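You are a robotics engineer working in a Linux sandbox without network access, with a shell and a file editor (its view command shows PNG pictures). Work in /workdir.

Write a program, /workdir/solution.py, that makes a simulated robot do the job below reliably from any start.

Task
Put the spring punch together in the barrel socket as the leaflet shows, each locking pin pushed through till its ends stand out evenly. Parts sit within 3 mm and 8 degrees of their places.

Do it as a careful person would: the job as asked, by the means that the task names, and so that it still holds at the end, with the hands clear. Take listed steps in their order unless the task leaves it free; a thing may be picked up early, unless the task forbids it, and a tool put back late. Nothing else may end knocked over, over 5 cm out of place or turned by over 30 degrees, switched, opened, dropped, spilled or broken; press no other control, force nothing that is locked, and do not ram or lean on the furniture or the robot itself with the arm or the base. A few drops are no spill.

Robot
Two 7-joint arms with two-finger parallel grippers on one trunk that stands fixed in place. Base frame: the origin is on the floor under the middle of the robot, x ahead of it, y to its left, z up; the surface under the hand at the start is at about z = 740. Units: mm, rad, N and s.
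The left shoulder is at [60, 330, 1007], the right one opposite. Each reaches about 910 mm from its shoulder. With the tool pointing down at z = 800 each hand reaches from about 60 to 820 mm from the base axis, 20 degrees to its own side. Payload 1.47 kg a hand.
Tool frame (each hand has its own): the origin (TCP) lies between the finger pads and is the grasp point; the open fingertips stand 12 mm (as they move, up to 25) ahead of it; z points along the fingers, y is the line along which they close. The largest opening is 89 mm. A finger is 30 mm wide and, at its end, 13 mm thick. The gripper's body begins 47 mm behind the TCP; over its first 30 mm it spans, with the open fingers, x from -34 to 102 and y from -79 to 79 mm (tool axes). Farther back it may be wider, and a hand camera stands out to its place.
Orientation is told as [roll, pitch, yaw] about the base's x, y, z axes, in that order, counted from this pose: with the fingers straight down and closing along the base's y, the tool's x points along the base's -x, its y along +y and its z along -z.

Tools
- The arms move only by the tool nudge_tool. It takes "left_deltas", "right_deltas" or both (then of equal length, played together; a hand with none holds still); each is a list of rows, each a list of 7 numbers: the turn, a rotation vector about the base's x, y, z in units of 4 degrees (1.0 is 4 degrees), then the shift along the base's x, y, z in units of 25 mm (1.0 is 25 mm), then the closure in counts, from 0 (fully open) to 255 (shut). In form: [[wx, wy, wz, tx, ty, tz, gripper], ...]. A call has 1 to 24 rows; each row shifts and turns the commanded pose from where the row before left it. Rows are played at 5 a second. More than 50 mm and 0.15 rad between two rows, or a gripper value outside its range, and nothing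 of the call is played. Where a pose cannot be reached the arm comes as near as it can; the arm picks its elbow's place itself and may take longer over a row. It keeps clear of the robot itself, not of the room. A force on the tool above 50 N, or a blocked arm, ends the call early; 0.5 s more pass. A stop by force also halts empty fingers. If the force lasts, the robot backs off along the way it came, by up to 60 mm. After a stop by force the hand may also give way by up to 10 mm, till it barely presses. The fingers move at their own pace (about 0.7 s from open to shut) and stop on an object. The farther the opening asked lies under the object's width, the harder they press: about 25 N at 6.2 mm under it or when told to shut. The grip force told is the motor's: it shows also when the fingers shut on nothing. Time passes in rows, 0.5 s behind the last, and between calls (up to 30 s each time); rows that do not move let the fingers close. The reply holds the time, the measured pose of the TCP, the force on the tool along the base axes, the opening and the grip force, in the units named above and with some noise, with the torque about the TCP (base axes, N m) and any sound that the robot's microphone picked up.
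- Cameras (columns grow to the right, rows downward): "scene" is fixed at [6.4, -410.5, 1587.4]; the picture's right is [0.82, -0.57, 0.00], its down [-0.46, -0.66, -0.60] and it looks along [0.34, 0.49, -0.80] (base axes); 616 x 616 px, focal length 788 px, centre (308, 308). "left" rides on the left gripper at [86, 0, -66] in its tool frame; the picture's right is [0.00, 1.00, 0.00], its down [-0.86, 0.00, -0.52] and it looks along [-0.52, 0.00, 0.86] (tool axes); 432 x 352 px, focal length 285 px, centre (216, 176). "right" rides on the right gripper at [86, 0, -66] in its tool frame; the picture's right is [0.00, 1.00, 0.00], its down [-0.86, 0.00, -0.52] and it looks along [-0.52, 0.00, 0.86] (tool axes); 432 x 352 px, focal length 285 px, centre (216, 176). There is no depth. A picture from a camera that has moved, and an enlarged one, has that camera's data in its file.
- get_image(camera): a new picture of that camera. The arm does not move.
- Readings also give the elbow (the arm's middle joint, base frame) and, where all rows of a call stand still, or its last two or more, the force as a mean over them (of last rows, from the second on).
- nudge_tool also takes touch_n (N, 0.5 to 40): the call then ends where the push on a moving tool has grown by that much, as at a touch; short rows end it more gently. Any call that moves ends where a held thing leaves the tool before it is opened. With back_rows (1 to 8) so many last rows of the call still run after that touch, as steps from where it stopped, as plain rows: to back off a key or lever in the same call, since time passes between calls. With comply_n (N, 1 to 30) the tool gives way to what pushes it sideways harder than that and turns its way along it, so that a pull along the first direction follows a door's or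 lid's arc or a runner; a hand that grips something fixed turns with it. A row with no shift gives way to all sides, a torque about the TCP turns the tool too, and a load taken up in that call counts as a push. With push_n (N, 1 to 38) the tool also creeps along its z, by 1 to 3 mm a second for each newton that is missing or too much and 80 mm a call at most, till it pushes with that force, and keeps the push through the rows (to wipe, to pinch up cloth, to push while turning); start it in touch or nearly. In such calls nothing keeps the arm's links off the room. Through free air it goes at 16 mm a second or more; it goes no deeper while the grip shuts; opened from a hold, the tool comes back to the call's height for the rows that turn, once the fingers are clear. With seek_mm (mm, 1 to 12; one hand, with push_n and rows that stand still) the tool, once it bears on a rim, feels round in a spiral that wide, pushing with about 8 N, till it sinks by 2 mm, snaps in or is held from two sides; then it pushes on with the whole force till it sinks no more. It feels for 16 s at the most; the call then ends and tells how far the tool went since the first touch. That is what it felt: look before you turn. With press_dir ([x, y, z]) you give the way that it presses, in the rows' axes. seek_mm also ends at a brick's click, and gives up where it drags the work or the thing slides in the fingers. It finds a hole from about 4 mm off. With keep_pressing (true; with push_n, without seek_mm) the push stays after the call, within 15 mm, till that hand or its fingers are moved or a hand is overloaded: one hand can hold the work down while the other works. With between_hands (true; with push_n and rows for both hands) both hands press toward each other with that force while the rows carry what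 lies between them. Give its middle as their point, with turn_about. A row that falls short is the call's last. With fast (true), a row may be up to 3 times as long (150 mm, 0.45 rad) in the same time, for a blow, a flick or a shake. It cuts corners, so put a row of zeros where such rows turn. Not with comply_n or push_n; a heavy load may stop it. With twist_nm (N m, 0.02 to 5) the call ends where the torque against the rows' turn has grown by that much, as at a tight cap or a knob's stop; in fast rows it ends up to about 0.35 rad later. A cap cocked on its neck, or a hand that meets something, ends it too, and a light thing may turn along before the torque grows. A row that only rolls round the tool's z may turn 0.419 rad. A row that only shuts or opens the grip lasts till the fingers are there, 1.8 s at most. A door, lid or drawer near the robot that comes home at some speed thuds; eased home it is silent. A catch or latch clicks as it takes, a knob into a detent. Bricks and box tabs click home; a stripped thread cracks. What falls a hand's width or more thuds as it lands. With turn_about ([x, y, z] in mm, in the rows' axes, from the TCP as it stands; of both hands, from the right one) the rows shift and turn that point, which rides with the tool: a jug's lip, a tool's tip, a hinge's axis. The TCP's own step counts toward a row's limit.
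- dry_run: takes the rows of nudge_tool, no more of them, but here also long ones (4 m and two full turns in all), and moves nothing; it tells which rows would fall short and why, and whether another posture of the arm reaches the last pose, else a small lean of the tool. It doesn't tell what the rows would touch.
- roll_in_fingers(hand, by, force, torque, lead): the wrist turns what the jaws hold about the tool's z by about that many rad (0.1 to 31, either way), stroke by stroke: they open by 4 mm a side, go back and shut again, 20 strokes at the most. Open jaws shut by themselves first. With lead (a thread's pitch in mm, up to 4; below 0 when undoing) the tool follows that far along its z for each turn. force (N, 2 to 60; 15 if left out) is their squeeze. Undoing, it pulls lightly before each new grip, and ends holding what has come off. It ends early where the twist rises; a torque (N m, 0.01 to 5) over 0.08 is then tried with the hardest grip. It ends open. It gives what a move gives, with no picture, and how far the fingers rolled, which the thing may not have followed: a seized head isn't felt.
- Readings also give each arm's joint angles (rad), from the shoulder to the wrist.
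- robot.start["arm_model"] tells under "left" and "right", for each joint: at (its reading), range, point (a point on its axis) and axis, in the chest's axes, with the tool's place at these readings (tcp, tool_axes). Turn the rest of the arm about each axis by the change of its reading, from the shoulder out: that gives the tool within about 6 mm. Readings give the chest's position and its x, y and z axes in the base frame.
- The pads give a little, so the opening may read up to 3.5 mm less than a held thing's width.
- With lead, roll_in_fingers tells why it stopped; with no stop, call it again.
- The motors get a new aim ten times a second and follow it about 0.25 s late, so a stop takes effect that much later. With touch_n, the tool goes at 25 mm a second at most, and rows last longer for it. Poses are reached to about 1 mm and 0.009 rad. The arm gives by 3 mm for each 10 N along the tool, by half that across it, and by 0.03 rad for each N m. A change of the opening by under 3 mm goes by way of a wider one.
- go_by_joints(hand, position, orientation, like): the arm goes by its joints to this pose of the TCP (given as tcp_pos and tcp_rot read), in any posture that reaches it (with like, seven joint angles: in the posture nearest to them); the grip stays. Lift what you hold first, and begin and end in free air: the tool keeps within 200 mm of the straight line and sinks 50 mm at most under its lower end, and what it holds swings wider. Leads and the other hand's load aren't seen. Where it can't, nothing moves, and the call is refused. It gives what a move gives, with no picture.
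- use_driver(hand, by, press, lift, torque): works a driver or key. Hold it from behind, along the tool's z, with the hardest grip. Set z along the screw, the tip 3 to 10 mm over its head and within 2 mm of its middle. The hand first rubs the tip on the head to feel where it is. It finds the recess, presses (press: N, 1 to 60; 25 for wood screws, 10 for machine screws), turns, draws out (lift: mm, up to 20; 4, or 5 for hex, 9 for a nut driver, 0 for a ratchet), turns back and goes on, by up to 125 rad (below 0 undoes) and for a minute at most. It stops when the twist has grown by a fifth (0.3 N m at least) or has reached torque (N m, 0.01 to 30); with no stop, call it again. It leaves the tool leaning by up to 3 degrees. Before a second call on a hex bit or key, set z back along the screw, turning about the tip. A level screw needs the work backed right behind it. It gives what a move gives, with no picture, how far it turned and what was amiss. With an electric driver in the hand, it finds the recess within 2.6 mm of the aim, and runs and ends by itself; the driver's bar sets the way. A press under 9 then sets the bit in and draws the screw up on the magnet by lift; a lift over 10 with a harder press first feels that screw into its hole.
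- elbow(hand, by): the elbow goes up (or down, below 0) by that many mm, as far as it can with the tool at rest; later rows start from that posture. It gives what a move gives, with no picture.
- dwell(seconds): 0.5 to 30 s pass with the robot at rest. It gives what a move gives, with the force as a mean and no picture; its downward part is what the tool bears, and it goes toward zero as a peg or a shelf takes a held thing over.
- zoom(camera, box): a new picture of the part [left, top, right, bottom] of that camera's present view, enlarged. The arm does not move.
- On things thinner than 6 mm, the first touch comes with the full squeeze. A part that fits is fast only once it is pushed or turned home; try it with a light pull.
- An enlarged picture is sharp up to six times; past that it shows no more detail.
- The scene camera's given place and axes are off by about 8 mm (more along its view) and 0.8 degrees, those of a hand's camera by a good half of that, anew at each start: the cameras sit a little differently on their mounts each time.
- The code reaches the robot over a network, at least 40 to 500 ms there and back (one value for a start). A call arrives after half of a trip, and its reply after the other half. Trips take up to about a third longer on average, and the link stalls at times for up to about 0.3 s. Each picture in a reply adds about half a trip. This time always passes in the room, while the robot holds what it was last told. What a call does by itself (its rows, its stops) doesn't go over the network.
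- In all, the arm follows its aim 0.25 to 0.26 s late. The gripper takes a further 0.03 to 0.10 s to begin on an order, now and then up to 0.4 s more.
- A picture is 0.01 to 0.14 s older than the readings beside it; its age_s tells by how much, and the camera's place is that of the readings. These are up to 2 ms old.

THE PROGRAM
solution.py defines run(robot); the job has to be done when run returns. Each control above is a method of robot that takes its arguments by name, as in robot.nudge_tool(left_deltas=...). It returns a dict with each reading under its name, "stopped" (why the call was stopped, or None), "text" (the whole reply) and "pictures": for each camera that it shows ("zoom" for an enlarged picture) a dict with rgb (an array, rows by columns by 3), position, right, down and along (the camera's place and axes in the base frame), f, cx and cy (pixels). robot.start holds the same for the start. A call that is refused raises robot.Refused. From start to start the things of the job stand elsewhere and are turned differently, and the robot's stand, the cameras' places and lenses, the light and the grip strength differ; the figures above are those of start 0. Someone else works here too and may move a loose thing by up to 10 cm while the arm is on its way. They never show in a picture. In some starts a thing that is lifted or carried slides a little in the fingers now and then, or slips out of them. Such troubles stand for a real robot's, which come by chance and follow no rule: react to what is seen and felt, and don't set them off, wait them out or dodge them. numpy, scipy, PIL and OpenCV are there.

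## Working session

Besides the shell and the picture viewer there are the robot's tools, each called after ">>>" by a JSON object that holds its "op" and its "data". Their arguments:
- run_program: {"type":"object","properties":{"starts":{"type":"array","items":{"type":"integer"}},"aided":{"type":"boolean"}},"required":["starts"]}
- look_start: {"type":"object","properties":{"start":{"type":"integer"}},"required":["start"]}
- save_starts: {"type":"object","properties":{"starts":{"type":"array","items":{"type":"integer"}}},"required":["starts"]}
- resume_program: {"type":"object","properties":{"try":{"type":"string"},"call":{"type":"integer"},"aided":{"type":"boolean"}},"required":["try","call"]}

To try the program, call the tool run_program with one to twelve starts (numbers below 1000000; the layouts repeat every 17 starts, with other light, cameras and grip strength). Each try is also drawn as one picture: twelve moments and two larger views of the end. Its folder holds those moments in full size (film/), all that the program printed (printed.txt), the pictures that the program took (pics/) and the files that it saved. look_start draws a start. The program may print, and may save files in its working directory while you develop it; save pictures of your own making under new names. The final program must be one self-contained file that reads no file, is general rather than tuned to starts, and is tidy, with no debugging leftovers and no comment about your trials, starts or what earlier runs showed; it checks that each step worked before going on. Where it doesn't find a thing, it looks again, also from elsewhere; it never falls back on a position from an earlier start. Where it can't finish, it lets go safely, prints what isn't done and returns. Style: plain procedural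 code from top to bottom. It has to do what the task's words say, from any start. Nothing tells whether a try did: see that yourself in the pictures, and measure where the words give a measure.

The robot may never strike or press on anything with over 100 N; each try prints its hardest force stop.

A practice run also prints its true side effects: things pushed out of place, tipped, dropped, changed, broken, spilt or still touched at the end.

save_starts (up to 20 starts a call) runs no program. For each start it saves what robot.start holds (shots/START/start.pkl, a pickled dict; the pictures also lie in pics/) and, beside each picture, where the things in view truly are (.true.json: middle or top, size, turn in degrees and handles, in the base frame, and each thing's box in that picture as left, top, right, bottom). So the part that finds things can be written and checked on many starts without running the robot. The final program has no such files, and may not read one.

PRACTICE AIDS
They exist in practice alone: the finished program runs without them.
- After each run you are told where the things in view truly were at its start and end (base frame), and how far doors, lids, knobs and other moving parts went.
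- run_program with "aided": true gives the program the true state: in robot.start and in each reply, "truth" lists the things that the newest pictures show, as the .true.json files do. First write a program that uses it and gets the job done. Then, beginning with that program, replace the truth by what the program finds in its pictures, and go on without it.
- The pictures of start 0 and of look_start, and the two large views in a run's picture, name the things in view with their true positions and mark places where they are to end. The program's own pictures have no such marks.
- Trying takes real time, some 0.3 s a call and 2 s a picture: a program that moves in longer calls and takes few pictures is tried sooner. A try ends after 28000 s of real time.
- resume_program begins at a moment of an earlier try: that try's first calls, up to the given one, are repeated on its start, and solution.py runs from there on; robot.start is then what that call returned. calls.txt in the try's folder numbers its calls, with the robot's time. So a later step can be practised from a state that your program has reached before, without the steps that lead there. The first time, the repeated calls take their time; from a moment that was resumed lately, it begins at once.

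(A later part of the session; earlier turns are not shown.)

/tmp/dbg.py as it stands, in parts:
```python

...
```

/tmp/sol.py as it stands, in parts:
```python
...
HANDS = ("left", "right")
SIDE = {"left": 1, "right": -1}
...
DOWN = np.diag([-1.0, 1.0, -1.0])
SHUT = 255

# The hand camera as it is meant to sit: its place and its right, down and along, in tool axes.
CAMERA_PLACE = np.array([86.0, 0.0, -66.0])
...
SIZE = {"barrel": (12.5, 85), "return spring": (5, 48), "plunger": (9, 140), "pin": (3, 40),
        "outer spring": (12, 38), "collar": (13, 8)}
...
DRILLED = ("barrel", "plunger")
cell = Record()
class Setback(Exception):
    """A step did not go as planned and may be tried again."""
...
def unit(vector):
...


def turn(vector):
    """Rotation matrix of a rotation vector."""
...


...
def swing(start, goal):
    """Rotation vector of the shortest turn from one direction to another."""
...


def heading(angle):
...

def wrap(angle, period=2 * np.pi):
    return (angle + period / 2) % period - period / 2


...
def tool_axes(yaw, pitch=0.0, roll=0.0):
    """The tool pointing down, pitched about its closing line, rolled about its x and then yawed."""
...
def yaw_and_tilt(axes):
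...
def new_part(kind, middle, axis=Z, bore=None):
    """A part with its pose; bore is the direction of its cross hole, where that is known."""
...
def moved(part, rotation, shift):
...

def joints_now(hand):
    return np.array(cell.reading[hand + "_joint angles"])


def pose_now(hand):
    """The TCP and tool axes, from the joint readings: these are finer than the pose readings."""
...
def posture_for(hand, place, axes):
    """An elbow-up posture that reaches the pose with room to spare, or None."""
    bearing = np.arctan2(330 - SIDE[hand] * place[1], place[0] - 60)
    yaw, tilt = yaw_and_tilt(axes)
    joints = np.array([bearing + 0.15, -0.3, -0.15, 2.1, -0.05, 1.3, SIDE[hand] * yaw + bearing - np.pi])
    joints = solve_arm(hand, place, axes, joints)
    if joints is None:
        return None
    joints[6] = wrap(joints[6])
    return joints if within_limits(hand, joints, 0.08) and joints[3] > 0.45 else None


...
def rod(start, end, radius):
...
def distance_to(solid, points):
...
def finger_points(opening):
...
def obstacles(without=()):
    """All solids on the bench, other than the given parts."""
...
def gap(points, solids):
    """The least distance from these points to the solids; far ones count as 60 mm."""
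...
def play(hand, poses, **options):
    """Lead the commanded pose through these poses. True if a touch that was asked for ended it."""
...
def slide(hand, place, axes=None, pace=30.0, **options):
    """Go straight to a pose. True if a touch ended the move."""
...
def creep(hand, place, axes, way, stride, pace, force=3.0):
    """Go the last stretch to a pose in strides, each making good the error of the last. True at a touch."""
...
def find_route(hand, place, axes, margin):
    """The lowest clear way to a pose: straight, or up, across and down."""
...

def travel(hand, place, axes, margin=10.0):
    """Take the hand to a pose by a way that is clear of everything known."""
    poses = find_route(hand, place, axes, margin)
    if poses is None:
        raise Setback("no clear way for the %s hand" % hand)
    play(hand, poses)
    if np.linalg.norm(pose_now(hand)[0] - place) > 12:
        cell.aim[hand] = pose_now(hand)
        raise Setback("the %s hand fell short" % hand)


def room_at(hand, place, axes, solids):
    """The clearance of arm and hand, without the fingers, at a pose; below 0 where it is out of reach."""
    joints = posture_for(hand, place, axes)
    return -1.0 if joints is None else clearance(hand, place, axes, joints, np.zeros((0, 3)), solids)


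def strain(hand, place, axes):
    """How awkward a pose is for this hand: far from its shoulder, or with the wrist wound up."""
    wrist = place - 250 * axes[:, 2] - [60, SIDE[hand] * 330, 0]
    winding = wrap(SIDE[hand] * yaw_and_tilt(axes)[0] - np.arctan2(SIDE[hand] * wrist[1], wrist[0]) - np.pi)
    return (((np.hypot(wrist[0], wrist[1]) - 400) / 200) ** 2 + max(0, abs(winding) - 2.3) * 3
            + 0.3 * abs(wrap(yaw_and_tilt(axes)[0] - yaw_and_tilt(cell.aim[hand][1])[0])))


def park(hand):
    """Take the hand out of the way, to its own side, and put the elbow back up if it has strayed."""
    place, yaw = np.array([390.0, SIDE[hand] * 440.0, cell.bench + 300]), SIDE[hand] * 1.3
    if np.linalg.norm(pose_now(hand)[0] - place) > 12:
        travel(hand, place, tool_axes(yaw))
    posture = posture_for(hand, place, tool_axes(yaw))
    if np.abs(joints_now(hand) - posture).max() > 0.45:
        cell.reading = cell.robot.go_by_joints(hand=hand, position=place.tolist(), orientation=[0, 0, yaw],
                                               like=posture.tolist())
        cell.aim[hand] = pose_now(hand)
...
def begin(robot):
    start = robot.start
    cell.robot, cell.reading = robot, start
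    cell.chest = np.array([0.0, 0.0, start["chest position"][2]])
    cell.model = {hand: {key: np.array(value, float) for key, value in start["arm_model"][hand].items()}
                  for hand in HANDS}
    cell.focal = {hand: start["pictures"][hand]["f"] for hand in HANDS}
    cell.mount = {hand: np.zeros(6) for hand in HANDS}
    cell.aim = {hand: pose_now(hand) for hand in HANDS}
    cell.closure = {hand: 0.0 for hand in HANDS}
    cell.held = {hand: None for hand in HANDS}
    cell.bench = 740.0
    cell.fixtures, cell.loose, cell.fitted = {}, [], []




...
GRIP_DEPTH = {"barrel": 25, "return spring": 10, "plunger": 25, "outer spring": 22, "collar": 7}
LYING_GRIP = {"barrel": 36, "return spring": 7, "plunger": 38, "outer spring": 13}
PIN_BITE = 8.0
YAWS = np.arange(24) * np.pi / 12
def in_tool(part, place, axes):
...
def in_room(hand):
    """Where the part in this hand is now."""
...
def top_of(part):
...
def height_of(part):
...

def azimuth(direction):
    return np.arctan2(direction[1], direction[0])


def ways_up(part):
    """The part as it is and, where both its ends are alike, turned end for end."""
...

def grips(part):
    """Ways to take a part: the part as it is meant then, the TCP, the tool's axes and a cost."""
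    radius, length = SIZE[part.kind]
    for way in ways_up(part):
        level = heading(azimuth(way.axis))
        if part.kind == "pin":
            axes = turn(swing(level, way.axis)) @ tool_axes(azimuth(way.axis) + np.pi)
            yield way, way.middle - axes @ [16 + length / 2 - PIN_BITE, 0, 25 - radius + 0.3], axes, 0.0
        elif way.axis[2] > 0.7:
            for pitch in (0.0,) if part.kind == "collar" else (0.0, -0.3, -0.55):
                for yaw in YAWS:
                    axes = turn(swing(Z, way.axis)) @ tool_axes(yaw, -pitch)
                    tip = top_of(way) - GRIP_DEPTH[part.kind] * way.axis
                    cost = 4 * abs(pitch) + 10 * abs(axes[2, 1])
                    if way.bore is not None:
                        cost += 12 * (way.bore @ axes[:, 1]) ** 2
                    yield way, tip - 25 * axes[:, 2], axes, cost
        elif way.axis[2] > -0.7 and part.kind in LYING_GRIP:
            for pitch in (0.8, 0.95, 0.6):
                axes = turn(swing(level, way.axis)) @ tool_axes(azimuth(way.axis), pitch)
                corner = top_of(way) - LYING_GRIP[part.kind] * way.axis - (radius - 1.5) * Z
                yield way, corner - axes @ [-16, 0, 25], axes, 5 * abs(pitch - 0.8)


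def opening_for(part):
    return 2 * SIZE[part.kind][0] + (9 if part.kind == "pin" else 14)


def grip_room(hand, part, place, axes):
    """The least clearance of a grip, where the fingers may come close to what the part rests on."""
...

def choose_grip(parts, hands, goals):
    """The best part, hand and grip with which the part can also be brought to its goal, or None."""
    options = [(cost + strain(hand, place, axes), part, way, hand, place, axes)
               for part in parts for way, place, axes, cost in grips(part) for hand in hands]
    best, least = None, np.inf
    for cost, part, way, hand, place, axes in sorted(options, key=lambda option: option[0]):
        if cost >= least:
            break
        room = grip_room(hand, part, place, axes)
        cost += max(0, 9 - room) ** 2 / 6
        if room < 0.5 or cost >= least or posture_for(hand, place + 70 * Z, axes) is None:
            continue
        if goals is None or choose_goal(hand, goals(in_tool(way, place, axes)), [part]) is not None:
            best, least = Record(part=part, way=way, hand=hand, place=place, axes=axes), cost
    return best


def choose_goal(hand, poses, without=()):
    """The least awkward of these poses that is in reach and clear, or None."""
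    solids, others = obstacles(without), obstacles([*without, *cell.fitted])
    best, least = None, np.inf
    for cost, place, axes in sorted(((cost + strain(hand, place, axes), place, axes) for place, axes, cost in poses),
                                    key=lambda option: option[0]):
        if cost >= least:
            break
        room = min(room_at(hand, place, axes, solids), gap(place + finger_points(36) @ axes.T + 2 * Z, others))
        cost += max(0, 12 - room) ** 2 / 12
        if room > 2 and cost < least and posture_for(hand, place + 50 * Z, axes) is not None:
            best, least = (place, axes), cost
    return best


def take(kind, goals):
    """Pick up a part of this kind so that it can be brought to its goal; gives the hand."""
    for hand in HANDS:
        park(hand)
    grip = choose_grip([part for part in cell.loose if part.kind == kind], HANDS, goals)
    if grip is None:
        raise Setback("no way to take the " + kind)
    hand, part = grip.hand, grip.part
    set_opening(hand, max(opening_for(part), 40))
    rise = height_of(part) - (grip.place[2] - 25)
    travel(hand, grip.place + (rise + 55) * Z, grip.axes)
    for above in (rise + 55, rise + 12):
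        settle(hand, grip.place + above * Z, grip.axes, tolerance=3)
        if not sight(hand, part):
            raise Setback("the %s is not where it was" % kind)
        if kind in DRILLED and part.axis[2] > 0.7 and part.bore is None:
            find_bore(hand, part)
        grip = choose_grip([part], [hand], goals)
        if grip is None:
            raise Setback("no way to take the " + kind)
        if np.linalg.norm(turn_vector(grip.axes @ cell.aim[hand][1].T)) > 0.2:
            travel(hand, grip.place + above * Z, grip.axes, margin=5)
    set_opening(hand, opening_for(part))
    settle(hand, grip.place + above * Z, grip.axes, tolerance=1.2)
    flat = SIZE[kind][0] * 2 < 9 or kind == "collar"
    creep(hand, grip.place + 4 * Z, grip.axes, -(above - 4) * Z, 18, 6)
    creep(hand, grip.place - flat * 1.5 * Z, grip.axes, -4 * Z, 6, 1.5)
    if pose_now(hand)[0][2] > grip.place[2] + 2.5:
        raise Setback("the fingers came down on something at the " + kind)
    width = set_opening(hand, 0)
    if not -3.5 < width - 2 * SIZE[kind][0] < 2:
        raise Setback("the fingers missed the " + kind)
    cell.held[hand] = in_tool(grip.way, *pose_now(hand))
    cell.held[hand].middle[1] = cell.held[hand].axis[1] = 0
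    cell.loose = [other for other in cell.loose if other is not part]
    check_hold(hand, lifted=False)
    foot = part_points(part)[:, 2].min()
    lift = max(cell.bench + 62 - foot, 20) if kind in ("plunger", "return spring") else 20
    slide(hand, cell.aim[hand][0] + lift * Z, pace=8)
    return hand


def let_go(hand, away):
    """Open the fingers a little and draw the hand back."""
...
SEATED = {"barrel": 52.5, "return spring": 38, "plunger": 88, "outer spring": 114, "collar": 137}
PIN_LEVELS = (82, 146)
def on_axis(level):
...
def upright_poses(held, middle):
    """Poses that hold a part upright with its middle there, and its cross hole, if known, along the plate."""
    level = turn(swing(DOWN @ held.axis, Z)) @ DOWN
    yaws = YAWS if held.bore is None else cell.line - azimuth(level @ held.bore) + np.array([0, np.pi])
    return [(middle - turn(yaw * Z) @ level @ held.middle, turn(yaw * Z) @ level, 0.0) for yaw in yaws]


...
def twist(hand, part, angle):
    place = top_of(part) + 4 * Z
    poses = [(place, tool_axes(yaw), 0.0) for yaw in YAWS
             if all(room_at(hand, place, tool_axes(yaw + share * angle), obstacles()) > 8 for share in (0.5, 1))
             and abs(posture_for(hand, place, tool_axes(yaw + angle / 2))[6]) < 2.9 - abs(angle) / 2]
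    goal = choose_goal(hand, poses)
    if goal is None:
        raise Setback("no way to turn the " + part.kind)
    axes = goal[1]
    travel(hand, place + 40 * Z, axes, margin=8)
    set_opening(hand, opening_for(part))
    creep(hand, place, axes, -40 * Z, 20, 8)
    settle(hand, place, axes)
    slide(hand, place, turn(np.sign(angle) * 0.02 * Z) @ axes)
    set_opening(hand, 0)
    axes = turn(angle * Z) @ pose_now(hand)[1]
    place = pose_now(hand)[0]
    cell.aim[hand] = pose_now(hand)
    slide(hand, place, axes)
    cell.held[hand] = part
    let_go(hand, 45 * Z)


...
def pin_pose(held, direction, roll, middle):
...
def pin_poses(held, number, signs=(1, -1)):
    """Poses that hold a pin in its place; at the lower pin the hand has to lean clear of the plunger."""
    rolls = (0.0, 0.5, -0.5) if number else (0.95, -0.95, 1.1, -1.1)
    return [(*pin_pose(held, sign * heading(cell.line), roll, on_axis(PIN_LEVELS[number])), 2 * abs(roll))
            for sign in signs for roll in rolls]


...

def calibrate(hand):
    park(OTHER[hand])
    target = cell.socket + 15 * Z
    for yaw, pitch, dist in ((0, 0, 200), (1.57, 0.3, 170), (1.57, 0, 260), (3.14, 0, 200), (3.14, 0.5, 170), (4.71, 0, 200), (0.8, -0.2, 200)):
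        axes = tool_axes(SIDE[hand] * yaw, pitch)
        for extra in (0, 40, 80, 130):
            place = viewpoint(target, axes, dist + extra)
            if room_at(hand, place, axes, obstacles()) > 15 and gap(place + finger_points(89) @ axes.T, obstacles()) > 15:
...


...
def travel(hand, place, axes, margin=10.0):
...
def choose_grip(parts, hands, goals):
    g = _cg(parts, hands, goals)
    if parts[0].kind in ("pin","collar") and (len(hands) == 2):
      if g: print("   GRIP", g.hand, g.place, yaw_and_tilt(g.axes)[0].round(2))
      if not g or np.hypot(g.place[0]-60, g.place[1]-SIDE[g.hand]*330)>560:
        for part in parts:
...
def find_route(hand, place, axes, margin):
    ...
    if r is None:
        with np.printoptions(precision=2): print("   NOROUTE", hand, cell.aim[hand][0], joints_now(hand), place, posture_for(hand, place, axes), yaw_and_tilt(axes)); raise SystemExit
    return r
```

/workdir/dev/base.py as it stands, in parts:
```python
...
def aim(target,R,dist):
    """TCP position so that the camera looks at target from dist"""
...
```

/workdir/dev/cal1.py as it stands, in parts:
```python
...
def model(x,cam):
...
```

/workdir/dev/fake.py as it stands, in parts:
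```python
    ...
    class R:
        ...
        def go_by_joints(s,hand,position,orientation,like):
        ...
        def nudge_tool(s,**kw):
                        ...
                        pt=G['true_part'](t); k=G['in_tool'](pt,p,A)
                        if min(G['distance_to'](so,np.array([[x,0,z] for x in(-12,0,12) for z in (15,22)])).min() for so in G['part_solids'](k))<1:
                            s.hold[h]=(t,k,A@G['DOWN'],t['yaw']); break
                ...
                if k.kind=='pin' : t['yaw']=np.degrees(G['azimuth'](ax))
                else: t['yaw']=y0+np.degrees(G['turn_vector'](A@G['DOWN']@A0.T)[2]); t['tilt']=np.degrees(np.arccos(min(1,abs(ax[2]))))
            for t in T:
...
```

```bash
cd /workdir/src; python3 - <<'E'
s=open('b_motion.py').read()
s=s.replace("np.array([390.0, SIDE[hand] * 440.0, cell.bench + 300]), SIDE[hand] * 1.3","np.array([340.0, SIDE[hand] * 560.0, cell.bench + 330]), SIDE[hand] * 1.6")
s=s.replace("and joints[3] > 0.45 else","and joints[3] > 0.8 else")
open('b_motion.py','w').write(s)

s=open('e_act.py').read()
a=s.index("def grips(part):"); b=s.index("def opening_for")
s=s[:a]+'''def corner_grip(point, height, yaw, pitch):
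    """A pitched grip that holds a point so high over the ground with the lowest corner of the pads."""
    axes = tool_axes(yaw, pitch)
    corner = point - (height - 0.6) * Z + height * (1 / np.tan(pitch) - np.tan(pitch)) / 2 * heading(yaw)
    return corner - axes @ [-16, 0, 25], axes


def grips(part, to_fit):
    """Ways to take a part, to fit it or only to move it: the part as it is meant, TCP, tool axes and a cost."""
    radius, length = SIZE[part.kind]
    for way in ways_up(part):
        bearing = azimuth(way.axis)
        if way.axis[2] > 0.7:
            for pitch in (0.0, 0.3, 0.55, 0.85):
                for yaw in YAWS:
                    axes = tool_axes(yaw, pitch)
                    place = top_of(way) - GRIP_DEPTH[part.kind] * Z - 25 * axes[:, 2]
                    if part.kind == "collar" and pitch:
                        place = corner_grip(top_of(way) - 4 * Z, 4, yaw, pitch)[0]
                    lean = turn(swing(Z, way.axis))
                    place, axes = top_of(way) + lean @ (place - top_of(way)), lean @ axes
                    askew = 0 if way.bore is None else way.bore @ axes[:, 1]
                    yield way, place, axes, 4 * pitch + 15 * abs(axes[2, 1]) + 12 * askew ** 2
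        elif way.axis[2] > -0.7:
            if part.kind == "pin":
                axes = turn(swing(heading(bearing), way.axis)) @ tool_axes(bearing + np.pi)
                yield way, way.middle - axes @ [16 + length / 2 - PIN_BITE, 0, 25.4 - radius], axes, 0.0
            elif part.kind in LYING_GRIP:
                for pitch in (0.8, 0.95, 0.6):
                    point = top_of(way) - LYING_GRIP[part.kind] * way.axis
                    yield way, *corner_grip(point, radius - 0.7, bearing, pitch), 5 * abs(pitch - 0.8)
            if not to_fit:
                point = way.middle + (18 if part.kind == "plunger" else 0) * way.axis
                for yaw in (bearing, bearing + np.pi):
                    yield way, point + (25.6 - radius) * Z, tool_axes(yaw), 1.0
                    for pitch in (0.45, 0.8, 1.0):
                        yield way, *corner_grip(point, radius, yaw, pitch), 1 + 2 * pitch


'''+s[b:]
a=s.index("def choose_grip"); b=s.index("def take(")
s=s[:a]+'''def choose_grip(parts, hands, goals):
    """The best part, hand and grip with which one of the goals, if any are given, can be reached; or None."""
    options = [(cost + strain(hand, place, axes), part, way, hand, place, axes)
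               for part in parts for way, place, axes, cost in grips(part, goals is not None) for hand in hands]
    best, least = None, np.inf
    for cost, part, way, hand, place, axes in sorted(options, key=lambda option: option[0]):
        if cost >= least:
            break
        room = grip_room(hand, part, place, axes)
        cost += max(0, 9 - room) ** 2 / 6
        if room < 0.5 or cost >= least or room_at(hand, place + 70 * Z, axes, obstacles()) < 3:
            continue
        if goals is None or choose_goal(hand, goals(in_tool(way, place, axes)), [part]) is not None:
            best, least = Record(part=part, way=way, hand=hand, place=place, axes=axes), cost
    return best


def choose_goal(hand, goals, without=()):
    """The least awkward goal (TCP, tool axes, way in, cost) that is in reach and clear, or None."""
    solids, others = obstacles(without), obstacles([*without, *cell.fitted])
    best, least = None, np.inf
    for cost, place, axes, way in sorted(((cost + strain(hand, place, axes), place, axes, way)
                                          for place, axes, way, cost in goals), key=lambda option: option[0]):
        if cost >= least:
            break
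        room = min(room_at(hand, place, axes, solids), room_at(hand, place - way, axes, solids),
                   gap(place + finger_points(36) @ axes.T + 2 * Z, others))
        cost += max(0, 12 - room) ** 2 / 12
        if room > 3 and cost < least:
            best, least = (place, axes), cost
    return best


'''+s[b:]
s=s.replace('''def take(kind, goals):
    """Pick up a part of this kind so that it can be brought to its goal; gives the hand."""
    for hand in HANDS:
        park(hand)
    grip = choose_grip([part for part in cell.loose if part.kind == kind], HANDS, goals)
    if grip is None:
        raise Setback("no way to take the " + kind)
    hand, part = grip.hand, grip.part
''','''def take(kind, goals):
    """Pick up a part of this kind so that it can be brought to one of its goals; gives the hand."""
    for _ in range(3):
        for hand in HANDS:
            park(hand)
        parts = [part for part in cell.loose if part.kind == kind]
        upset = kind == "barrel" and parts[0].axis[2] < 0.7
        wanted = (lambda held: rest_poses(held, Z)) if upset else goals
        grip = choose_grip(parts, HANDS, wanted)
        if grip is None:
            grip = choose_grip(parts, HANDS, None)
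            if grip is None:
                break
            pick_up(grip, None)
            put_down(grip.hand, in_room(grip.hand).axis, wanted)
        else:
            pick_up(grip, wanted)
            if not upset:
                return grip.hand
            put_down(grip.hand, Z, goals)
    raise Setback("no way to take the " + kind)


def free_spots():
    """Places on the bench with room all round, the handiest first."""
    spots = cell.socket + [(x, y, 0) for x in np.arange(-45, 200, 30) for y in np.arange(-300, 301, 30)]
    room = np.min([distance_to(solid, spots + level * Z) for solid in obstacles() for level in (5, 60, 140)], axis=0)
    room = np.minimum(room, np.linalg.norm(spots - cell.socket, axis=1) - 60)
    cost = np.linalg.norm(spots - [max(cell.socket[0], 420), 0, cell.bench], axis=1) - 6 * np.minimum(room, 80)
    return spots[np.argsort(cost)][:15]


def rest_poses(held, axis, spots=None):
    """Goals that set the held part down, upright or lying as this direction of its axis says."""
    upright = abs(axis[2]) > 0.7
    level = turn(swing(DOWN @ held.axis, Z if upright else heading(azimuth(DOWN @ held.axis)))) @ DOWN
    height = SIZE[held.kind][1] / 2 if upright else SIZE[held.kind][0]
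    return [(spot + height * Z - turn(yaw * Z) @ level @ held.middle, turn(yaw * Z) @ level, -40 * Z, 0.0)
            for spot in (free_spots()[:4] if spots is None else spots) for yaw in YAWS[::3]]


def put_down(hand, axis, goals=None):
    """Set the held part down on a free spot, from which it can be taken to one of the goals."""
    held = cell.held[hand]
    for spot in free_spots():
        for option in sorted(rest_poses(held, axis, [spot]), key=lambda option: strain(hand, *option[:2])):
            place, axes = option[:2]
            part = moved(held, axes, place)
            if choose_goal(hand, [option]) is None or find_route(hand, place + 25 * Z, axes, 8) is None:
                continue
            if goals is None or choose_grip([part], HANDS, goals) is not None:
                travel(hand, place + 25 * Z, axes, margin=8)
                creep(hand, place - 6 * Z, axes, -31 * Z, 16, 2)
                cell.loose.append(part)
                let_go(hand, (height_of(part) - cell.bench + 25) * Z)
                return
    raise Setback("no free spot for the " + held.kind)


def pick_up(grip, goals):
    """Look closely at the part from above, grip it and lift it clear."""
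    hand, part, kind = grip.hand, grip.part, grip.part.kind
''')
s=s.replace('''    slide(hand, cell.aim[hand][0] + lift * Z, pace=8)
    return hand
''','''    slide(hand, cell.aim[hand][0] + lift * Z, pace=8)
''')
s=s.replace("return [(middle - turn(yaw * Z) @ level @ held.middle, turn(yaw * Z) @ level, 0.0) for yaw in yaws]",
 "return [(middle - turn(yaw * Z) @ level @ held.middle, turn(yaw * Z) @ level, -70 * Z, 0.0) for yaw in yaws]")
s=s.replace("poses = [(place, tool_axes(yaw), 0.0) for","poses = [(place, tool_axes(yaw), -40 * Z, 0.0) for")
s=s.replace('''    return [(*pin_pose(held, sign * heading(cell.line), roll, on_axis(PIN_LEVELS[number])), 2 * abs(roll))
            for sign in signs for roll in rolls]''','''    return [(*pin_pose(held, sign * heading(cell.line), roll, on_axis(PIN_LEVELS[number])),
             50 * sign * heading(cell.line), 2 * abs(roll)) for sign in signs for roll in rolls]''')
s=s.replace('''    flat = SIZE[kind][0] * 2 < 9 or kind == "collar"
''','''    flat = kind == "collar" or abs(part.axis[2]) < 0.7
''')
open('e_act.py','w').write(s)
E
cd ..; sed -i 's/for x in(-12,0,12) for z in (15,22)/for x in(-15,-12,0,12) for z in (15,22,24)/' dev/fake.py;  python3 - <<'E'
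s=open('/workdir/dev/fake.py').read()
s=s.replace("else: t['yaw']=y0","elif abs(ax[2])<.7: t['yaw']=np.degrees(G['azimuth'](ax))+90; t['tilt']=90\n                else: t['yaw']=y0")
open('/workdir/dev/fake.py','w').write(s)
s=open('/tmp/dbg.py').read()
s=s.replace("grips(part)","grips(part,True)").replace("; raise SystemExit","").replace('parts[0].kind in ("pin","collar") and (len(hands) == 2)','len(hands) == 2').replace("if not g or np.hypot","if 0 and np.hypot").replace('g.hand, g.place,','g.part.kind, g.hand, goals is not None, g.place, np.linalg.norm(yaw_and_tilt(g.axes)[1]).round(2),')
open('/tmp/dbg.py','w').write(s)
E
./mk.sh /tmp/sol.py a_head.py b_motion.py c_cam.py e_act.py z_truth.py /tmp/dbg.py;  OMP_NUM_THREADS=1 timeout 550 python3 dev/fake.py /tmp/sol.py $(seq 0 16) 2>&1 | grep -E "####|SETBACK|FAKE|Error|error|look|cal |end t|still|line |NOROUTE|False \[" | awk '!/FAKE/ || c++<5' | cut -c1-250
```

```text
#### layout 0
pin at False [317.3  -7.6 822. ] [0.3, 0.2, -0.5]
pin at False [317.3  -9.6 886. ] [0.3, 0.2, -0.5]
end t 432.09999999999053
#### layout 1
pin at False [ 317.3 -111.6  822. ] [0.0, 0.1, -0.2]
   GRIP pin right False [249.  -62.  765.6] 0.0 -0.56
pin at False [ 317.3 -109.6  886. ] [-0.1, -0.6, -0.2]
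end t 461.49999999998926
#### layout 2
   NOROUTE left [ 203.06 -133.77  789.2 ] [-0.23 -1.67  1.74  2.18  1.13  0.92  0.94] [452.3   26.6  820.45] [ 1.09  0.31 -0.66  2.31  1.48  0.85  0.84] (np.float64(-1.5707963267948968), array([-0.77,  0.  ,  0.  ]))
pin at False [ 317.3 -111.6  822. ] [0.2, 0.0, -0.7]
SETBACK the fingers missed the collar call 303
SETBACK the fingers missed the collar call 363
SETBACK the fingers missed the collar call 423
end t 511.1999999999872
#### layout 3
pin at False [ 317.3 -107.5  822. ] [-0.5, 0.3, -0.7]
   GRIP pin right False [ 277.2 -368.9  770.1] 0.45 -1.75
pin at False [ 317.3 -109.6  886. ] [-0.5, 0.3, -0.7]
end t 468.3999999999892
#### layout 4
pin at False [317.3 -11.6 822. ] [-0.1, -1.0, 0.2]
pin at False [317.3  -9.6 886. ] [-0.6, -0.3, 0.8]
end t 443.39999999999026
#### layout 5
   GRIP pin right False [244.4 -87.3 769.5] 0.8 2.55
pin at False [ 317.3 -111.6  822. ] [-0.5, 0.1, 0.5]
   GRIP pin right False [ 259.  -370.6  770.1] 0.45 0.58
pin at False [ 317.3 -109.6  886. ] [-0.5, 0.1, 0.5]
end t 515.3999999999874
#### layout 6
pin at False [317.3  -7.6 822. ] [0.5, 0.1, -0.2]
SETBACK no way to take the pin call 299
SETBACK no way to take the pin call 343
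SETBACK no way to take the pin call 387
end t 451.9999999999894
#### layout 7
pin at False [317.3 -57.6 822. ] [-0.5, 0.9, 0.2]
SETBACK no way to take the pin call 301
SETBACK no way to take the pin call 345
SETBACK no way to take the pin call 389
end t 456.19999999998964
#### layout 8
pin at False [ 317.3 -111.7  822. ] [-0.2, 0.0, -0.2]
pin at False [ 317.3 -109.6  886. ] [0.6, 0.0, 0.4]
end t 432.4999999999904
#### layout 9
pin at False [ 317.3 -107.6  822. ] [0.2, -0.1, -0.6]
pin at False [ 317.3 -109.6  886. ] [0.3, -0.3, 0.1]
end t 433.8999999999904
#### layout 10
pin at False [ 317.3 -111.6  822. ] [-0.2, 0.2, 0.0]
pin at False [ 317.3 -109.6  886. ] [-0.2, 0.2, 0.0]
end t 429.09999999999053
#### layout 11
pin at False [ 317.3 -111.6  822. ] [0.1, -0.2, 0.0]
pin at False [ 317.3 -109.6  886. ] [0.1, -0.2, 0.0]
end t 426.4999999999908
#### layout 12
pin at False [317.3 -11.8 822. ] [0.9, -0.1, 0.9]
   GRIP pin left False [260.  -74.  765.6] 0.0 1.13
pin at False [317.3  -9.6 886. ] [0.9, -0.1, 0.9]
end t 462.89999999998923
#### layout 13
pin at False [367.3  -7.5 822. ] [-0.3, -0.2, 0.0]
pin at False [367.3  -9.6 886. ] [-0.3, -0.2, 0.0]
end t 428.3999999999906
#### layout 14
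pin at False [567.3  42.4 822. ] [-0.3, 0.8, 0.1]
SETBACK no way to take the collar call 268
SETBACK no way to take the collar call 312
SETBACK no way to take the collar call 357
end t 412.69999999999146
#### layout 15
pin at False [ 317.3 -111.6  822. ] [0.2, 0.2, -0.8]
   NOROUTE left [ 340.    559.99 1070.  ] [-0.53 -0.4  -0.12  2.13 -0.05  1.41 -2.18] [219.19 -63.26 826.  ] [ 1.35  0.08 -0.16  2.4   0.02  0.67  0.44] (np.float64(2.4085543677521746), array([ 0., -0.,  0.]))
   NOROUTE left [ 340.    559.99 1070.  ] [-0.53 -0.4  -0.12  2.13 -0.05  1.41 -2.18] [219.19 -63.26 826.  ] [ 1.35  0.08 -0.16  2.4   0.02  0.67  0.44] (np.float64(2.4085543677521746), array([ 0., -0.,  0.]))
SETBACK no clear way for the left hand call 301
   NOROUTE left [ 340.  560. 1070.] [-0.53 -0.4  -0.13  2.13 -0.05  1.41 -2.18] [219.19 -63.26 826.  ] [ 1.35  0.08 -0.16  2.4   0.02  0.67  0.44] (np.float64(2.4085543677521746), array([ 0., -0.,  0.]))
   NOROUTE left [ 340.  560. 1070.] [-0.53 -0.4  -0.13  2.13 -0.05  1.41 -2.18] [219.19 -63.26 826.  ] [ 1.35  0.08 -0.16  2.4   0.02  0.67  0.44] (np.float64(2.4085543677521746), array([ 0., -0.,  0.]))
SETBACK no clear way for the left hand call 346
   NOROUTE left [ 340.  560. 1070.] [-0.53 -0.4  -0.13  2.13 -0.05  1.41 -2.18] [219.19 -63.26 826.  ] [ 1.35  0.08 -0.16  2.4   0.02  0.67  0.44] (np.float64(2.4085543677521746), array([ 0., -0.,  0.]))
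   NOROUTE left [ 340.  560. 1070.] [-0.53 -0.4  -0.13  2.13 -0.05  1.41 -2.18] [219.19 -63.26 826.  ] [ 1.35  0.08 -0.16  2.4   0.02  0.67  0.44] (np.float64(2.4085543677521746), array([ 0., -0.,  0.]))
SETBACK no clear way for the left hand call 391
end t 457.49999999998937
#### layout 16
pin at False [367.3 -11.6 822. ] [-0.2, 0.1, -0.2]
pin at False [367.3  -9.6 886. ] [0.5, -1.2, 0.2]
end t 426.2999999999911
```

```bash
cd /workdir/src; python3 - <<'E'
s=open('b_motion.py').read()
a=s.index('def travel(hand'); b=s.index('def room_at')
s=s[:a]+'''def hop(hand, place, yaw):
    """Swing the hand, high over everything, to an upright pose in the elbow-up posture."""
    posture = posture_for(hand, place, tool_axes(yaw))
    if posture is not None:
        cell.reading = cell.robot.go_by_joints(hand=hand, position=place.tolist(), orientation=[0, 0, wrap(yaw)],
                                               like=posture.tolist())
        cell.aim[hand] = pose_now(hand)


def high_over(hand, place):
    """A point at the height of free air, toward this place but at an easy distance from the shoulder."""
    outward = (place - shoulder(hand)) * [1, 1, 0]
    return shoulder(hand) * [1, 1, 0] + unit(outward) * np.clip(np.linalg.norm(outward), 340, 520) + FREE_AIR * Z


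def travel(hand, place, axes, margin=10.0):
    """Take the hand to a pose by a way that is clear of everything known."""
    if is_parked(hand):
        hop(hand, high_over(hand, place - 250 * axes[:, 2]), yaw_and_tilt(axes)[0])
    poses = find_route(hand, place, axes, margin)
    if poses is None:
        raise Setback("no clear way for the %s hand" % hand)
    play(hand, poses)
    if np.linalg.norm(pose_now(hand)[0] - place) > 12:
        cell.aim[hand] = pose_now(hand)
        raise Setback("the %s hand fell short" % hand)


'''+s[b:]
a=s.index('def park(hand):')
s=s[:a]+'''def parking_place(hand):
    return np.array([340.0, SIDE[hand] * 560.0, FREE_AIR])


def is_parked(hand):
    return np.linalg.norm(pose_now(hand)[0] - parking_place(hand)) < 15


def park(hand):
    """Take the empty hand up and out of the way, to its own side."""
    if not is_parked(hand):
        place, axes = cell.aim[hand]
        travel(hand, high_over(hand, place - 250 * axes[:, 2]), tool_axes(yaw_and_tilt(axes)[0]), margin=4)
        hop(hand, parking_place(hand), SIDE[hand] * 1.6)
'''
s=s.replace('''def joints_now(hand):''','''def shoulder(hand):
    return cell.chest + cell.model[hand]["point"][0]


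def joints_now(hand):''')
s=s.replace("wrist = place - 250 * axes[:, 2] - [60, SIDE[hand] * 330, 0]","wrist = place - 250 * axes[:, 2] - shoulder(hand)")
s=s.replace('''    bearing = np.arctan2(330 - SIDE[hand] * place[1], place[0] - 60)
''','''    bearing = -SIDE[hand] * azimuth(place - 250 * axes[:, 2] - shoulder(hand))
''')
s=s.replace("joints = np.array([bearing + 0.15, -0.3, -0.15, 2.1, -0.05, 1.3,","joints = np.array([bearing, -0.3, 0, 2.1, 0, 1.3,")
open('b_motion.py','w').write(s)

s=open('a_head.py').read()
s=s.replace("SHUT = 255\n","SHUT = 255\nFREE_AIR = 1085.0\n")
s=s.replace('''def wrap(''','''def azimuth(direction):
    return np.arctan2(direction[1], direction[0])


def wrap(''')
open('a_head.py','w').write(s)

s=open('c_cam.py').read()
s=s.replace("    cell.fixtures, cell.loose, cell.fitted = {}, [], []\n",'''    cell.loose, cell.fitted = [], []
    cell.fixtures = {"robot": [rod(shoulder(hand) - 270 * Z, shoulder(hand) + 70 * Z, 70) for hand in HANDS]
                     + [rod(np.array([-95.0, 0, 740]), np.array([-95.0, 0, 1600]), 50)]}
''')
open('c_cam.py','w').write(s)

s=open('e_act.py').read()
s=s.replace('''def azimuth(direction):
    return np.arctan2(direction[1], direction[0])


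''','')
s=s.replace('''        if grip is None:
            grip = choose_grip(parts, HANDS, None)
            if grip is None:
                break
            pick_up(grip, None)
            put_down(grip.hand, in_room(grip.hand).axis, wanted)
        else:
            pick_up(grip, wanted)
            if not upset:
                return grip.hand
            put_down(grip.hand, Z, goals)
    raise Setback("no way to take the " + kind)
''','''        if grip is None:
            move_aside(parts, wanted)
            continue
        pick_up(grip, wanted)
        if not upset:
            return grip.hand
        put_down(grip.hand, Z, goals)
    raise Setback("no way to take the " + kind)


def move_aside(parts, goals):
    """Move one of these parts to where a grip that suits one of the goals is possible."""
    grip = choose_grip(parts, HANDS, None)
    if grip is None:
        raise Setback("no way to take the " + parts[0].kind)
    pick_up(grip, None)
    put_down(grip.hand, in_room(grip.hand).axis, goals)
    park(grip.hand)


def make_room():
    """Move away the small parts that the hands could no longer get at once the punch stands in the socket."""
    for part in list(cell.loose):
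        if part.kind in ("pin", "collar", "outer spring") and np.linalg.norm(part.middle - cell.socket) < 110:
            goals = (lambda held: pin_poses(held, 1)) if part.kind == "pin" else seat_poses
            cell.fitted = [new_part(kind, on_axis(SEATED[kind])) for kind in DRILLED]
            hemmed_in = choose_grip([part], HANDS, goals) is None
            cell.fitted = []
            if hemmed_in and choose_grip([part], HANDS, None) is not None:
                move_aside([part], goals)
''')
open('e_act.py','w').write(s)
s=open('z_truth.py').read()
s=s.replace('''        calibrate(hand)
    for step, arg''','''        calibrate(hand)
        park(hand)
    make_room()
    for step, arg''')
open('z_truth.py','w').write(s)
E
cd ..; ./mk.sh /tmp/sol.py a_head.py b_motion.py c_cam.py e_act.py z_truth.py /tmp/dbg.py;  OMP_NUM_THREADS=1 timeout 550 python3 dev/fake.py /tmp/sol.py $(seq 0 16) 2>&1 | grep -E "####|SETBACK|FAKE|Error|error|look|cal |end t|still|line |NOROUTE|GRIP.*False \[" | awk '!/FAKE/ || c++<5' | cut -c1-250 | paste -s | sed 's/####/\n/g'
```

```text
 layout 0	   NOROUTE left [ 339.99  560.   1084.99] [-0.69 -0.39 -0.    2.09 -0.    1.44 -2.23] [ 241. -152.  826.] [ 1.21  0.34 -0.    2.04  0.    0.76 -0.36] (np.float64(1.5707963267948966), array([ 0., -0.,  0.]))	   NOROUTE left [ 339.99  560.   1084.99] [-0.69 -0.39 -0.    2.09 -0.    1.44 -2.23] [ 212.04 -106.51  826.  ] [ 1.24  0.19 -0.    2.26  0.    0.7   0.85] (np.float64(2.7576202181510405), array([ 0., -0.,  0.]))	end t 449.6999999999914	
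 layout 1	   GRIP pin left False [225.3 -47.2 765.4] 0.0 2.58	   GRIP pin left False [225.3 -47.2 765.4] 0.0 2.58	   NOROUTE left [ 339.99  560.   1084.99] [-0.69 -0.39 -0.    2.09 -0.    1.44 -2.23] [225.25 -47.16 826.  ] [ 1.16  0.05 -0.    2.44  0.    0.65  0.6 ] (np.float64(2.5830872929516078), array([ 0., -0.,  0.]))	end t 480.09999999999025	
 layout 2	   NOROUTE left [ 339.99  560.   1084.99] [-0.69 -0.39 -0.    2.09 -0.    1.44 -2.23] [ 203.06 -133.77  845.5 ] [ 1.51  0.28  0.06  2.19 -1.05  0.99  2.31] (np.float64(3.1241393610698505), array([-0.01, -0.8 ,  0.  ]))	   NOROUTE left [ 203.06 -133.77  789.2 ] [ 1.63  0.42 -0.08  2.18 -1.1   0.89  2.41] [452.3   26.59 820.44] [ 0.56  0.25 -0.1   2.32  1.39  0.71  0.86] (np.float64(-1.5707963267948968), array([-0.77,  0.  ,  0.  ]))	   NOROUTE right [ 339.99 -560.   1084.99] [-0.69 -0.39 -0.    2.09  0.    1.44 -2.23] [234.11  40.44 826.  ] [ 1.13  0.04 -0.    2.45  0.    0.65  1.22] (np.float64(3.0543261909900767), array([ 0., -0.,  0.]))	SETBACK the fingers missed the collar call 322	SETBACK the fingers missed the collar call 388	SETBACK the fingers missed the collar call 454	end t 564.5999999999934	
 layout 3	   NOROUTE right [ 339.99 -560.   1084.99] [-0.69 -0.39 -0.    2.09  0.    1.44 -2.23] [243.  43. 828.] [ 1.11  0.05 -0.    2.43  0.    0.66 -0.46] (np.float64(-1.5707963267948968), array([ 0., -0.,  0.]))	   GRIP pin right False [ 275.8 -376.6  769.5] 0.8 -1.75	   NOROUTE right [ 275.84 -376.6   788.  ] [-0.66 -0.04 -0.12  2.81  0.74  1.04 -2.79] [505.6   70.4  792.99] [ 0.98  0.54 -0.15  2.   -1.5   0.51  2.21] (np.float64(3.141592653589793), array([-0. , -0.8,  0. ]))	   NOROUTE right [ 275.84 -376.6   788.  ] [-0.66 -0.04 -0.12  2.81  0.74  1.04 -2.79] [507.56  75.14 792.99] [ 1.04  0.81 -0.07  1.5  -0.8   1.18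  2.23] (np.float64(2.356194490192345), array([-0.57, -0.57,  0.  ]))	   NOROUTE right [ 275.84 -376.6   788.  ] [-0.66 -0.04 -0.12  2.81  0.74  1.04 -2.79] [505.6  100.4  792.99] [ 1.03  0.59 -0.17  1.92 -1.4   0.52  2.15] (np.float64(3.141592653589793), array([-0. , -0.8,  0. ]))	   NOROUTE right [ 275.84 -376.6   788.  ] [-0.66 -0.04 -0.12  2.81  0.74  1.04 -2.79] [507.56 105.14 792.99] [ 1.07  0.9  -0.08  1.34 -0.76  1.24  2.19] (np.float64(2.356194490192345), array([-0.57, -0.57,  0.  ]))	end t 486.19999999999015	
 layout 4	   NOROUTE left [ 339.99  560.   1084.99] [-0.69 -0.39 -0.    2.09 -0.    1.44 -2.23] [ 229. -135.  828.] [ 1.22  0.27 -0.    2.12  0.    0.74 -0.35] (np.float64(1.5707963267948966), array([ 0., -0.,  0.]))	end t 455.1999999999911	
 layout 5	   GRIP pin left False [226.8 -75.3 765.4] 0.0 2.55	   GRIP pin left False [226.8 -75.3 765.4] 0.0 2.55	   NOROUTE left [ 339.99  560.   1084.99] [-0.69 -0.39 -0.    2.09 -0.    1.44 -2.23] [226.79 -75.34 826.  ] [ 1.18  0.12 -0.    2.35  0.    0.67  0.59] (np.float64(2.5481807079117207), array([ 0., -0.,  0.]))	   GRIP pin right False [ 259.  -370.6  770.1] 0.45 0.58	end t 527.1999999999907	
 layout 6	   NOROUTE left [ 339.99  560.   1084.99] [-0.69 -0.39 -0.    2.09 -0.    1.44 -2.23] [226. -63. 828.] [ 1.17  0.08 -0.    2.39  0.    0.67 -0.4 ] (np.float64(1.5707963267948966), array([ 0., -0.,  0.]))	SETBACK no way to take the pin call 318	SETBACK no way to take the pin call 366	SETBACK no way to take the pin call 414	end t 496.7999999999906	
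 layout 7	   GRIP pin left False [420.6 -63.1 765.4] 0.0 0.17	   GRIP pin left False [420.6 -63.1 765.4] 0.0 0.17	   NOROUTE right [ 339.99 -560.   1084.99] [-0.69 -0.39 -0.    2.09  0.    1.45 -2.23] [226.   98.  904.5] [ 1.2   0.04 -0.    2.18  0.    0.92 -0.37] (np.float64(-1.5707963267948968), array([ 0., -0.,  0.]))	end t 486.3999999999899	
 layout 8	   NOROUTE right [ 334.76 -109.57  860.16] [ 0.24 -0.25  0.44  2.61  0.15  0.76  0.56] [ 284.39 -109.65  905.61] [ 0.88 -0.69  0.11  2.92 -0.55  0.69  1.37] (np.float64(-3.14), array([ 0. , -0.5,  0. ]))	   NOROUTE right [ 334.76 -109.57  860.16] [ 0.24 -0.25  0.44  2.61  0.15  0.76  0.56] [ 284.39 -109.65  905.61] [ 0.88 -0.69  0.11  2.92 -0.55  0.69  1.37] (np.float64(-3.14), array([ 0. , -0.5,  0. ]))	cal no clear way for the right hand	   NOROUTE right [ 339.99 -560.   1084.99] [-0.69 -0.39 -0.    2.08  0.    1.45 -2.23] [268.51  48.04 826.  ] [ 1.07  0.1  -0.    2.37  0.    0.67 -0.12] (np.float64(-1.9547687622336494), array([ 0., -0.,  0.]))	   NOROUTE left [ 339.99  560.   1084.99] [-0.69 -0.39 -0.    2.08 -0.    1.45 -2.23] [208.75 -87.   826.  ] [ 1.23  0.13 -0.    2.33  0.    0.68  0.7 ] (np.float64(2.6179938779914944), array([ 0., -0.,  0.]))	end t 450.79999999999126	
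 layout 9	   NOROUTE right [ 355.45 -109.54  894.39] [ 0.23 -0.26  0.4   2.51  0.13  0.87  0.53] [ 284.39 -109.65  905.61] [ 0.88 -0.69  0.11  2.92 -0.56  0.68  1.37] (np.float64(-3.14), array([ 0. , -0.5,  0. ]))	   NOROUTE right [ 355.45 -109.54  894.39] [ 0.23 -0.26  0.4   2.51  0.13  0.87  0.53] [ 284.39 -109.65  905.61] [ 0.88 -0.69  0.11  2.92 -0.56  0.68  1.37] (np.float64(-3.14), array([ 0. , -0.5,  0. ]))	cal no clear way for the right hand	   NOROUTE left [ 339.99  560.   1084.99] [-0.69 -0.39 -0.    2.09 -0.    1.45 -2.23] [ 200.55 -137.    826.  ] [ 1.28  0.26 -0.    2.15  0.    0.73  0.58] (np.float64(2.443460952792061), array([ 0., -0.,  0.]))	end t 445.59999999999155	
 layout 10	   NOROUTE right [ 339.99 -560.   1084.99] [-0.69 -0.39 -0.    2.09  0.    1.45 -2.23] [245. 110. 858.] [ 1.17  0.17 -0.    2.17  0.    0.8  -0.4 ] (np.float64(-1.5707963267948968), array([ 0., -0.,  0.]))	   NOROUTE right [ 339.99 -560.   1084.99] [-0.69 -0.39 -0.    2.09  0.    1.45 -2.23] [231.15  46.07 826.  ] [ 1.14  0.05 -0.    2.44  0.    0.66  1.04] (np.float64(-3.0368728984701336), array([ 0., -0.,  0.]))	end t 450.8999999999913	
 layout 11	   NOROUTE left [ 339.99  560.   1084.99] [-0.69 -0.39 -0.    2.09 -0.    1.45 -2.23] [ 219.  -157.   904.5] [ 1.26  0.2  -0.    1.97  0.    0.96 -0.32] (np.float64(1.5707963267948966), array([ 0., -0.,  0.]))	end t 447.0999999999915	
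 layout 12	   GRIP pin right False [248.2 -99.4 765.4] 0.0 -2.01	   GRIP pin right False [248.2 -99.4 765.4] 0.0 -2.01	   NOROUTE right [ 397.   -244.51  783.9 ] [ 0.25 -0.02 -0.    2.69 -0.    0.47  0.27] [300.31 -84.06 834.15] [ 0.75 -0.19  0.46  2.87 -1.55  0.79  1.01] (np.float64(-1.5707810266241795), array([ 0.  , -0.95,  0.  ]))	   NOROUTE right [ 397.   -244.51  783.9 ] [ 0.25 -0.02 -0.    2.69 -0.    0.47  0.27] [300.31 -84.06 834.15] [ 0.75 -0.19  0.46  2.87 -1.55  0.79  1.01] (np.float64(-1.5707810266241795), array([ 0.  , -0.95,  0.  ]))	SETBACK no clear way for the right hand call 246	still holding	
 layout 13	end t 449.2999999999914	
 layout 14	SETBACK no way to take the collar call 283	SETBACK no way to take the collar call 331	SETBACK no way to take the collar call 379	end t 450.5999999999923	
 layout 15	   NOROUTE right [ 334.76 -109.57  860.16] [ 0.25 -0.25  0.44  2.61  0.15  0.76  0.56] [ 284.39 -109.65  905.61] [ 0.88 -0.69  0.11  2.92 -0.55  0.69  1.37] (np.float64(-3.14), array([ 0. , -0.5,  0. ]))	   NOROUTE right [ 334.76 -109.57  860.16] [ 0.25 -0.25  0.44  2.61  0.15  0.76  0.56] [ 284.39 -109.65  905.61] [ 0.88 -0.69  0.11  2.92 -0.55  0.69  1.37] (np.float64(-3.14), array([ 0. , -0.5,  0. ]))	cal no clear way for the right hand	   NOROUTE left [ 339.99  560.   1084.99] [-0.69 -0.39 -0.    2.08 -0.    1.45 -2.23] [219.19 -63.26 826.  ] [ 1.19  0.08 -0.    2.4   0.    0.67  0.45] (np.float64(2.4085543677521746), array([ 0., -0.,  0.]))	   NOROUTE left [ 219.19  -63.25 1084.99] [ 1.19 -0.18 -0.    1.9  -0.    1.43  0.45] [219.19 -63.26 826.  ] [ 1.19  0.08 -0.    2.4   0.    0.67  0.45] (np.float64(2.4085543677521746), array([ 0., -0.,  0.]))	SETBACK no clear way for the left hand call 318	   NOROUTE left [ 339.99  560.   1084.99] [-0.69 -0.39 -0.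    2.08 -0.    1.45 -2.23] [219.19 -63.26 826.  ] [ 1.19  0.08 -0.    2.4   0.    0.67  0.45] (np.float64(2.4085543677521746), array([ 0., -0.,  0.]))	   NOROUTE left [ 219.19  -63.25 1084.99] [ 1.19 -0.18 -0.    1.9  -0.    1.43  0.45] [219.19 -63.26 826.  ] [ 1.19  0.08 -0.    2.4   0.    0.67  0.45] (np.float64(2.4085543677521746), array([ 0., -0.,  0.]))	SETBACK no clear way for the left hand call 370	   NOROUTE left [ 339.99  560.   1084.99] [-0.69 -0.39 -0.    2.08 -0.    1.45 -2.23] [219.19 -63.26 826.  ] [ 1.19  0.08 -0.    2.4   0.    0.67  0.45] (np.float64(2.4085543677521746), array([ 0., -0.,  0.]))	   NOROUTE left [ 219.19  -63.25 1084.99] [ 1.19 -0.18 -0.    1.9  -0.    1.43  0.45] [219.19 -63.26 826.  ] [ 1.19  0.08 -0.    2.4   0.    0.67  0.45] (np.float64(2.4085543677521746), array([ 0., -0.,  0.]))	SETBACK no clear way for the left hand call 422	end t 519.499999999991	
 layout 16	end t 447.09999999999144
```

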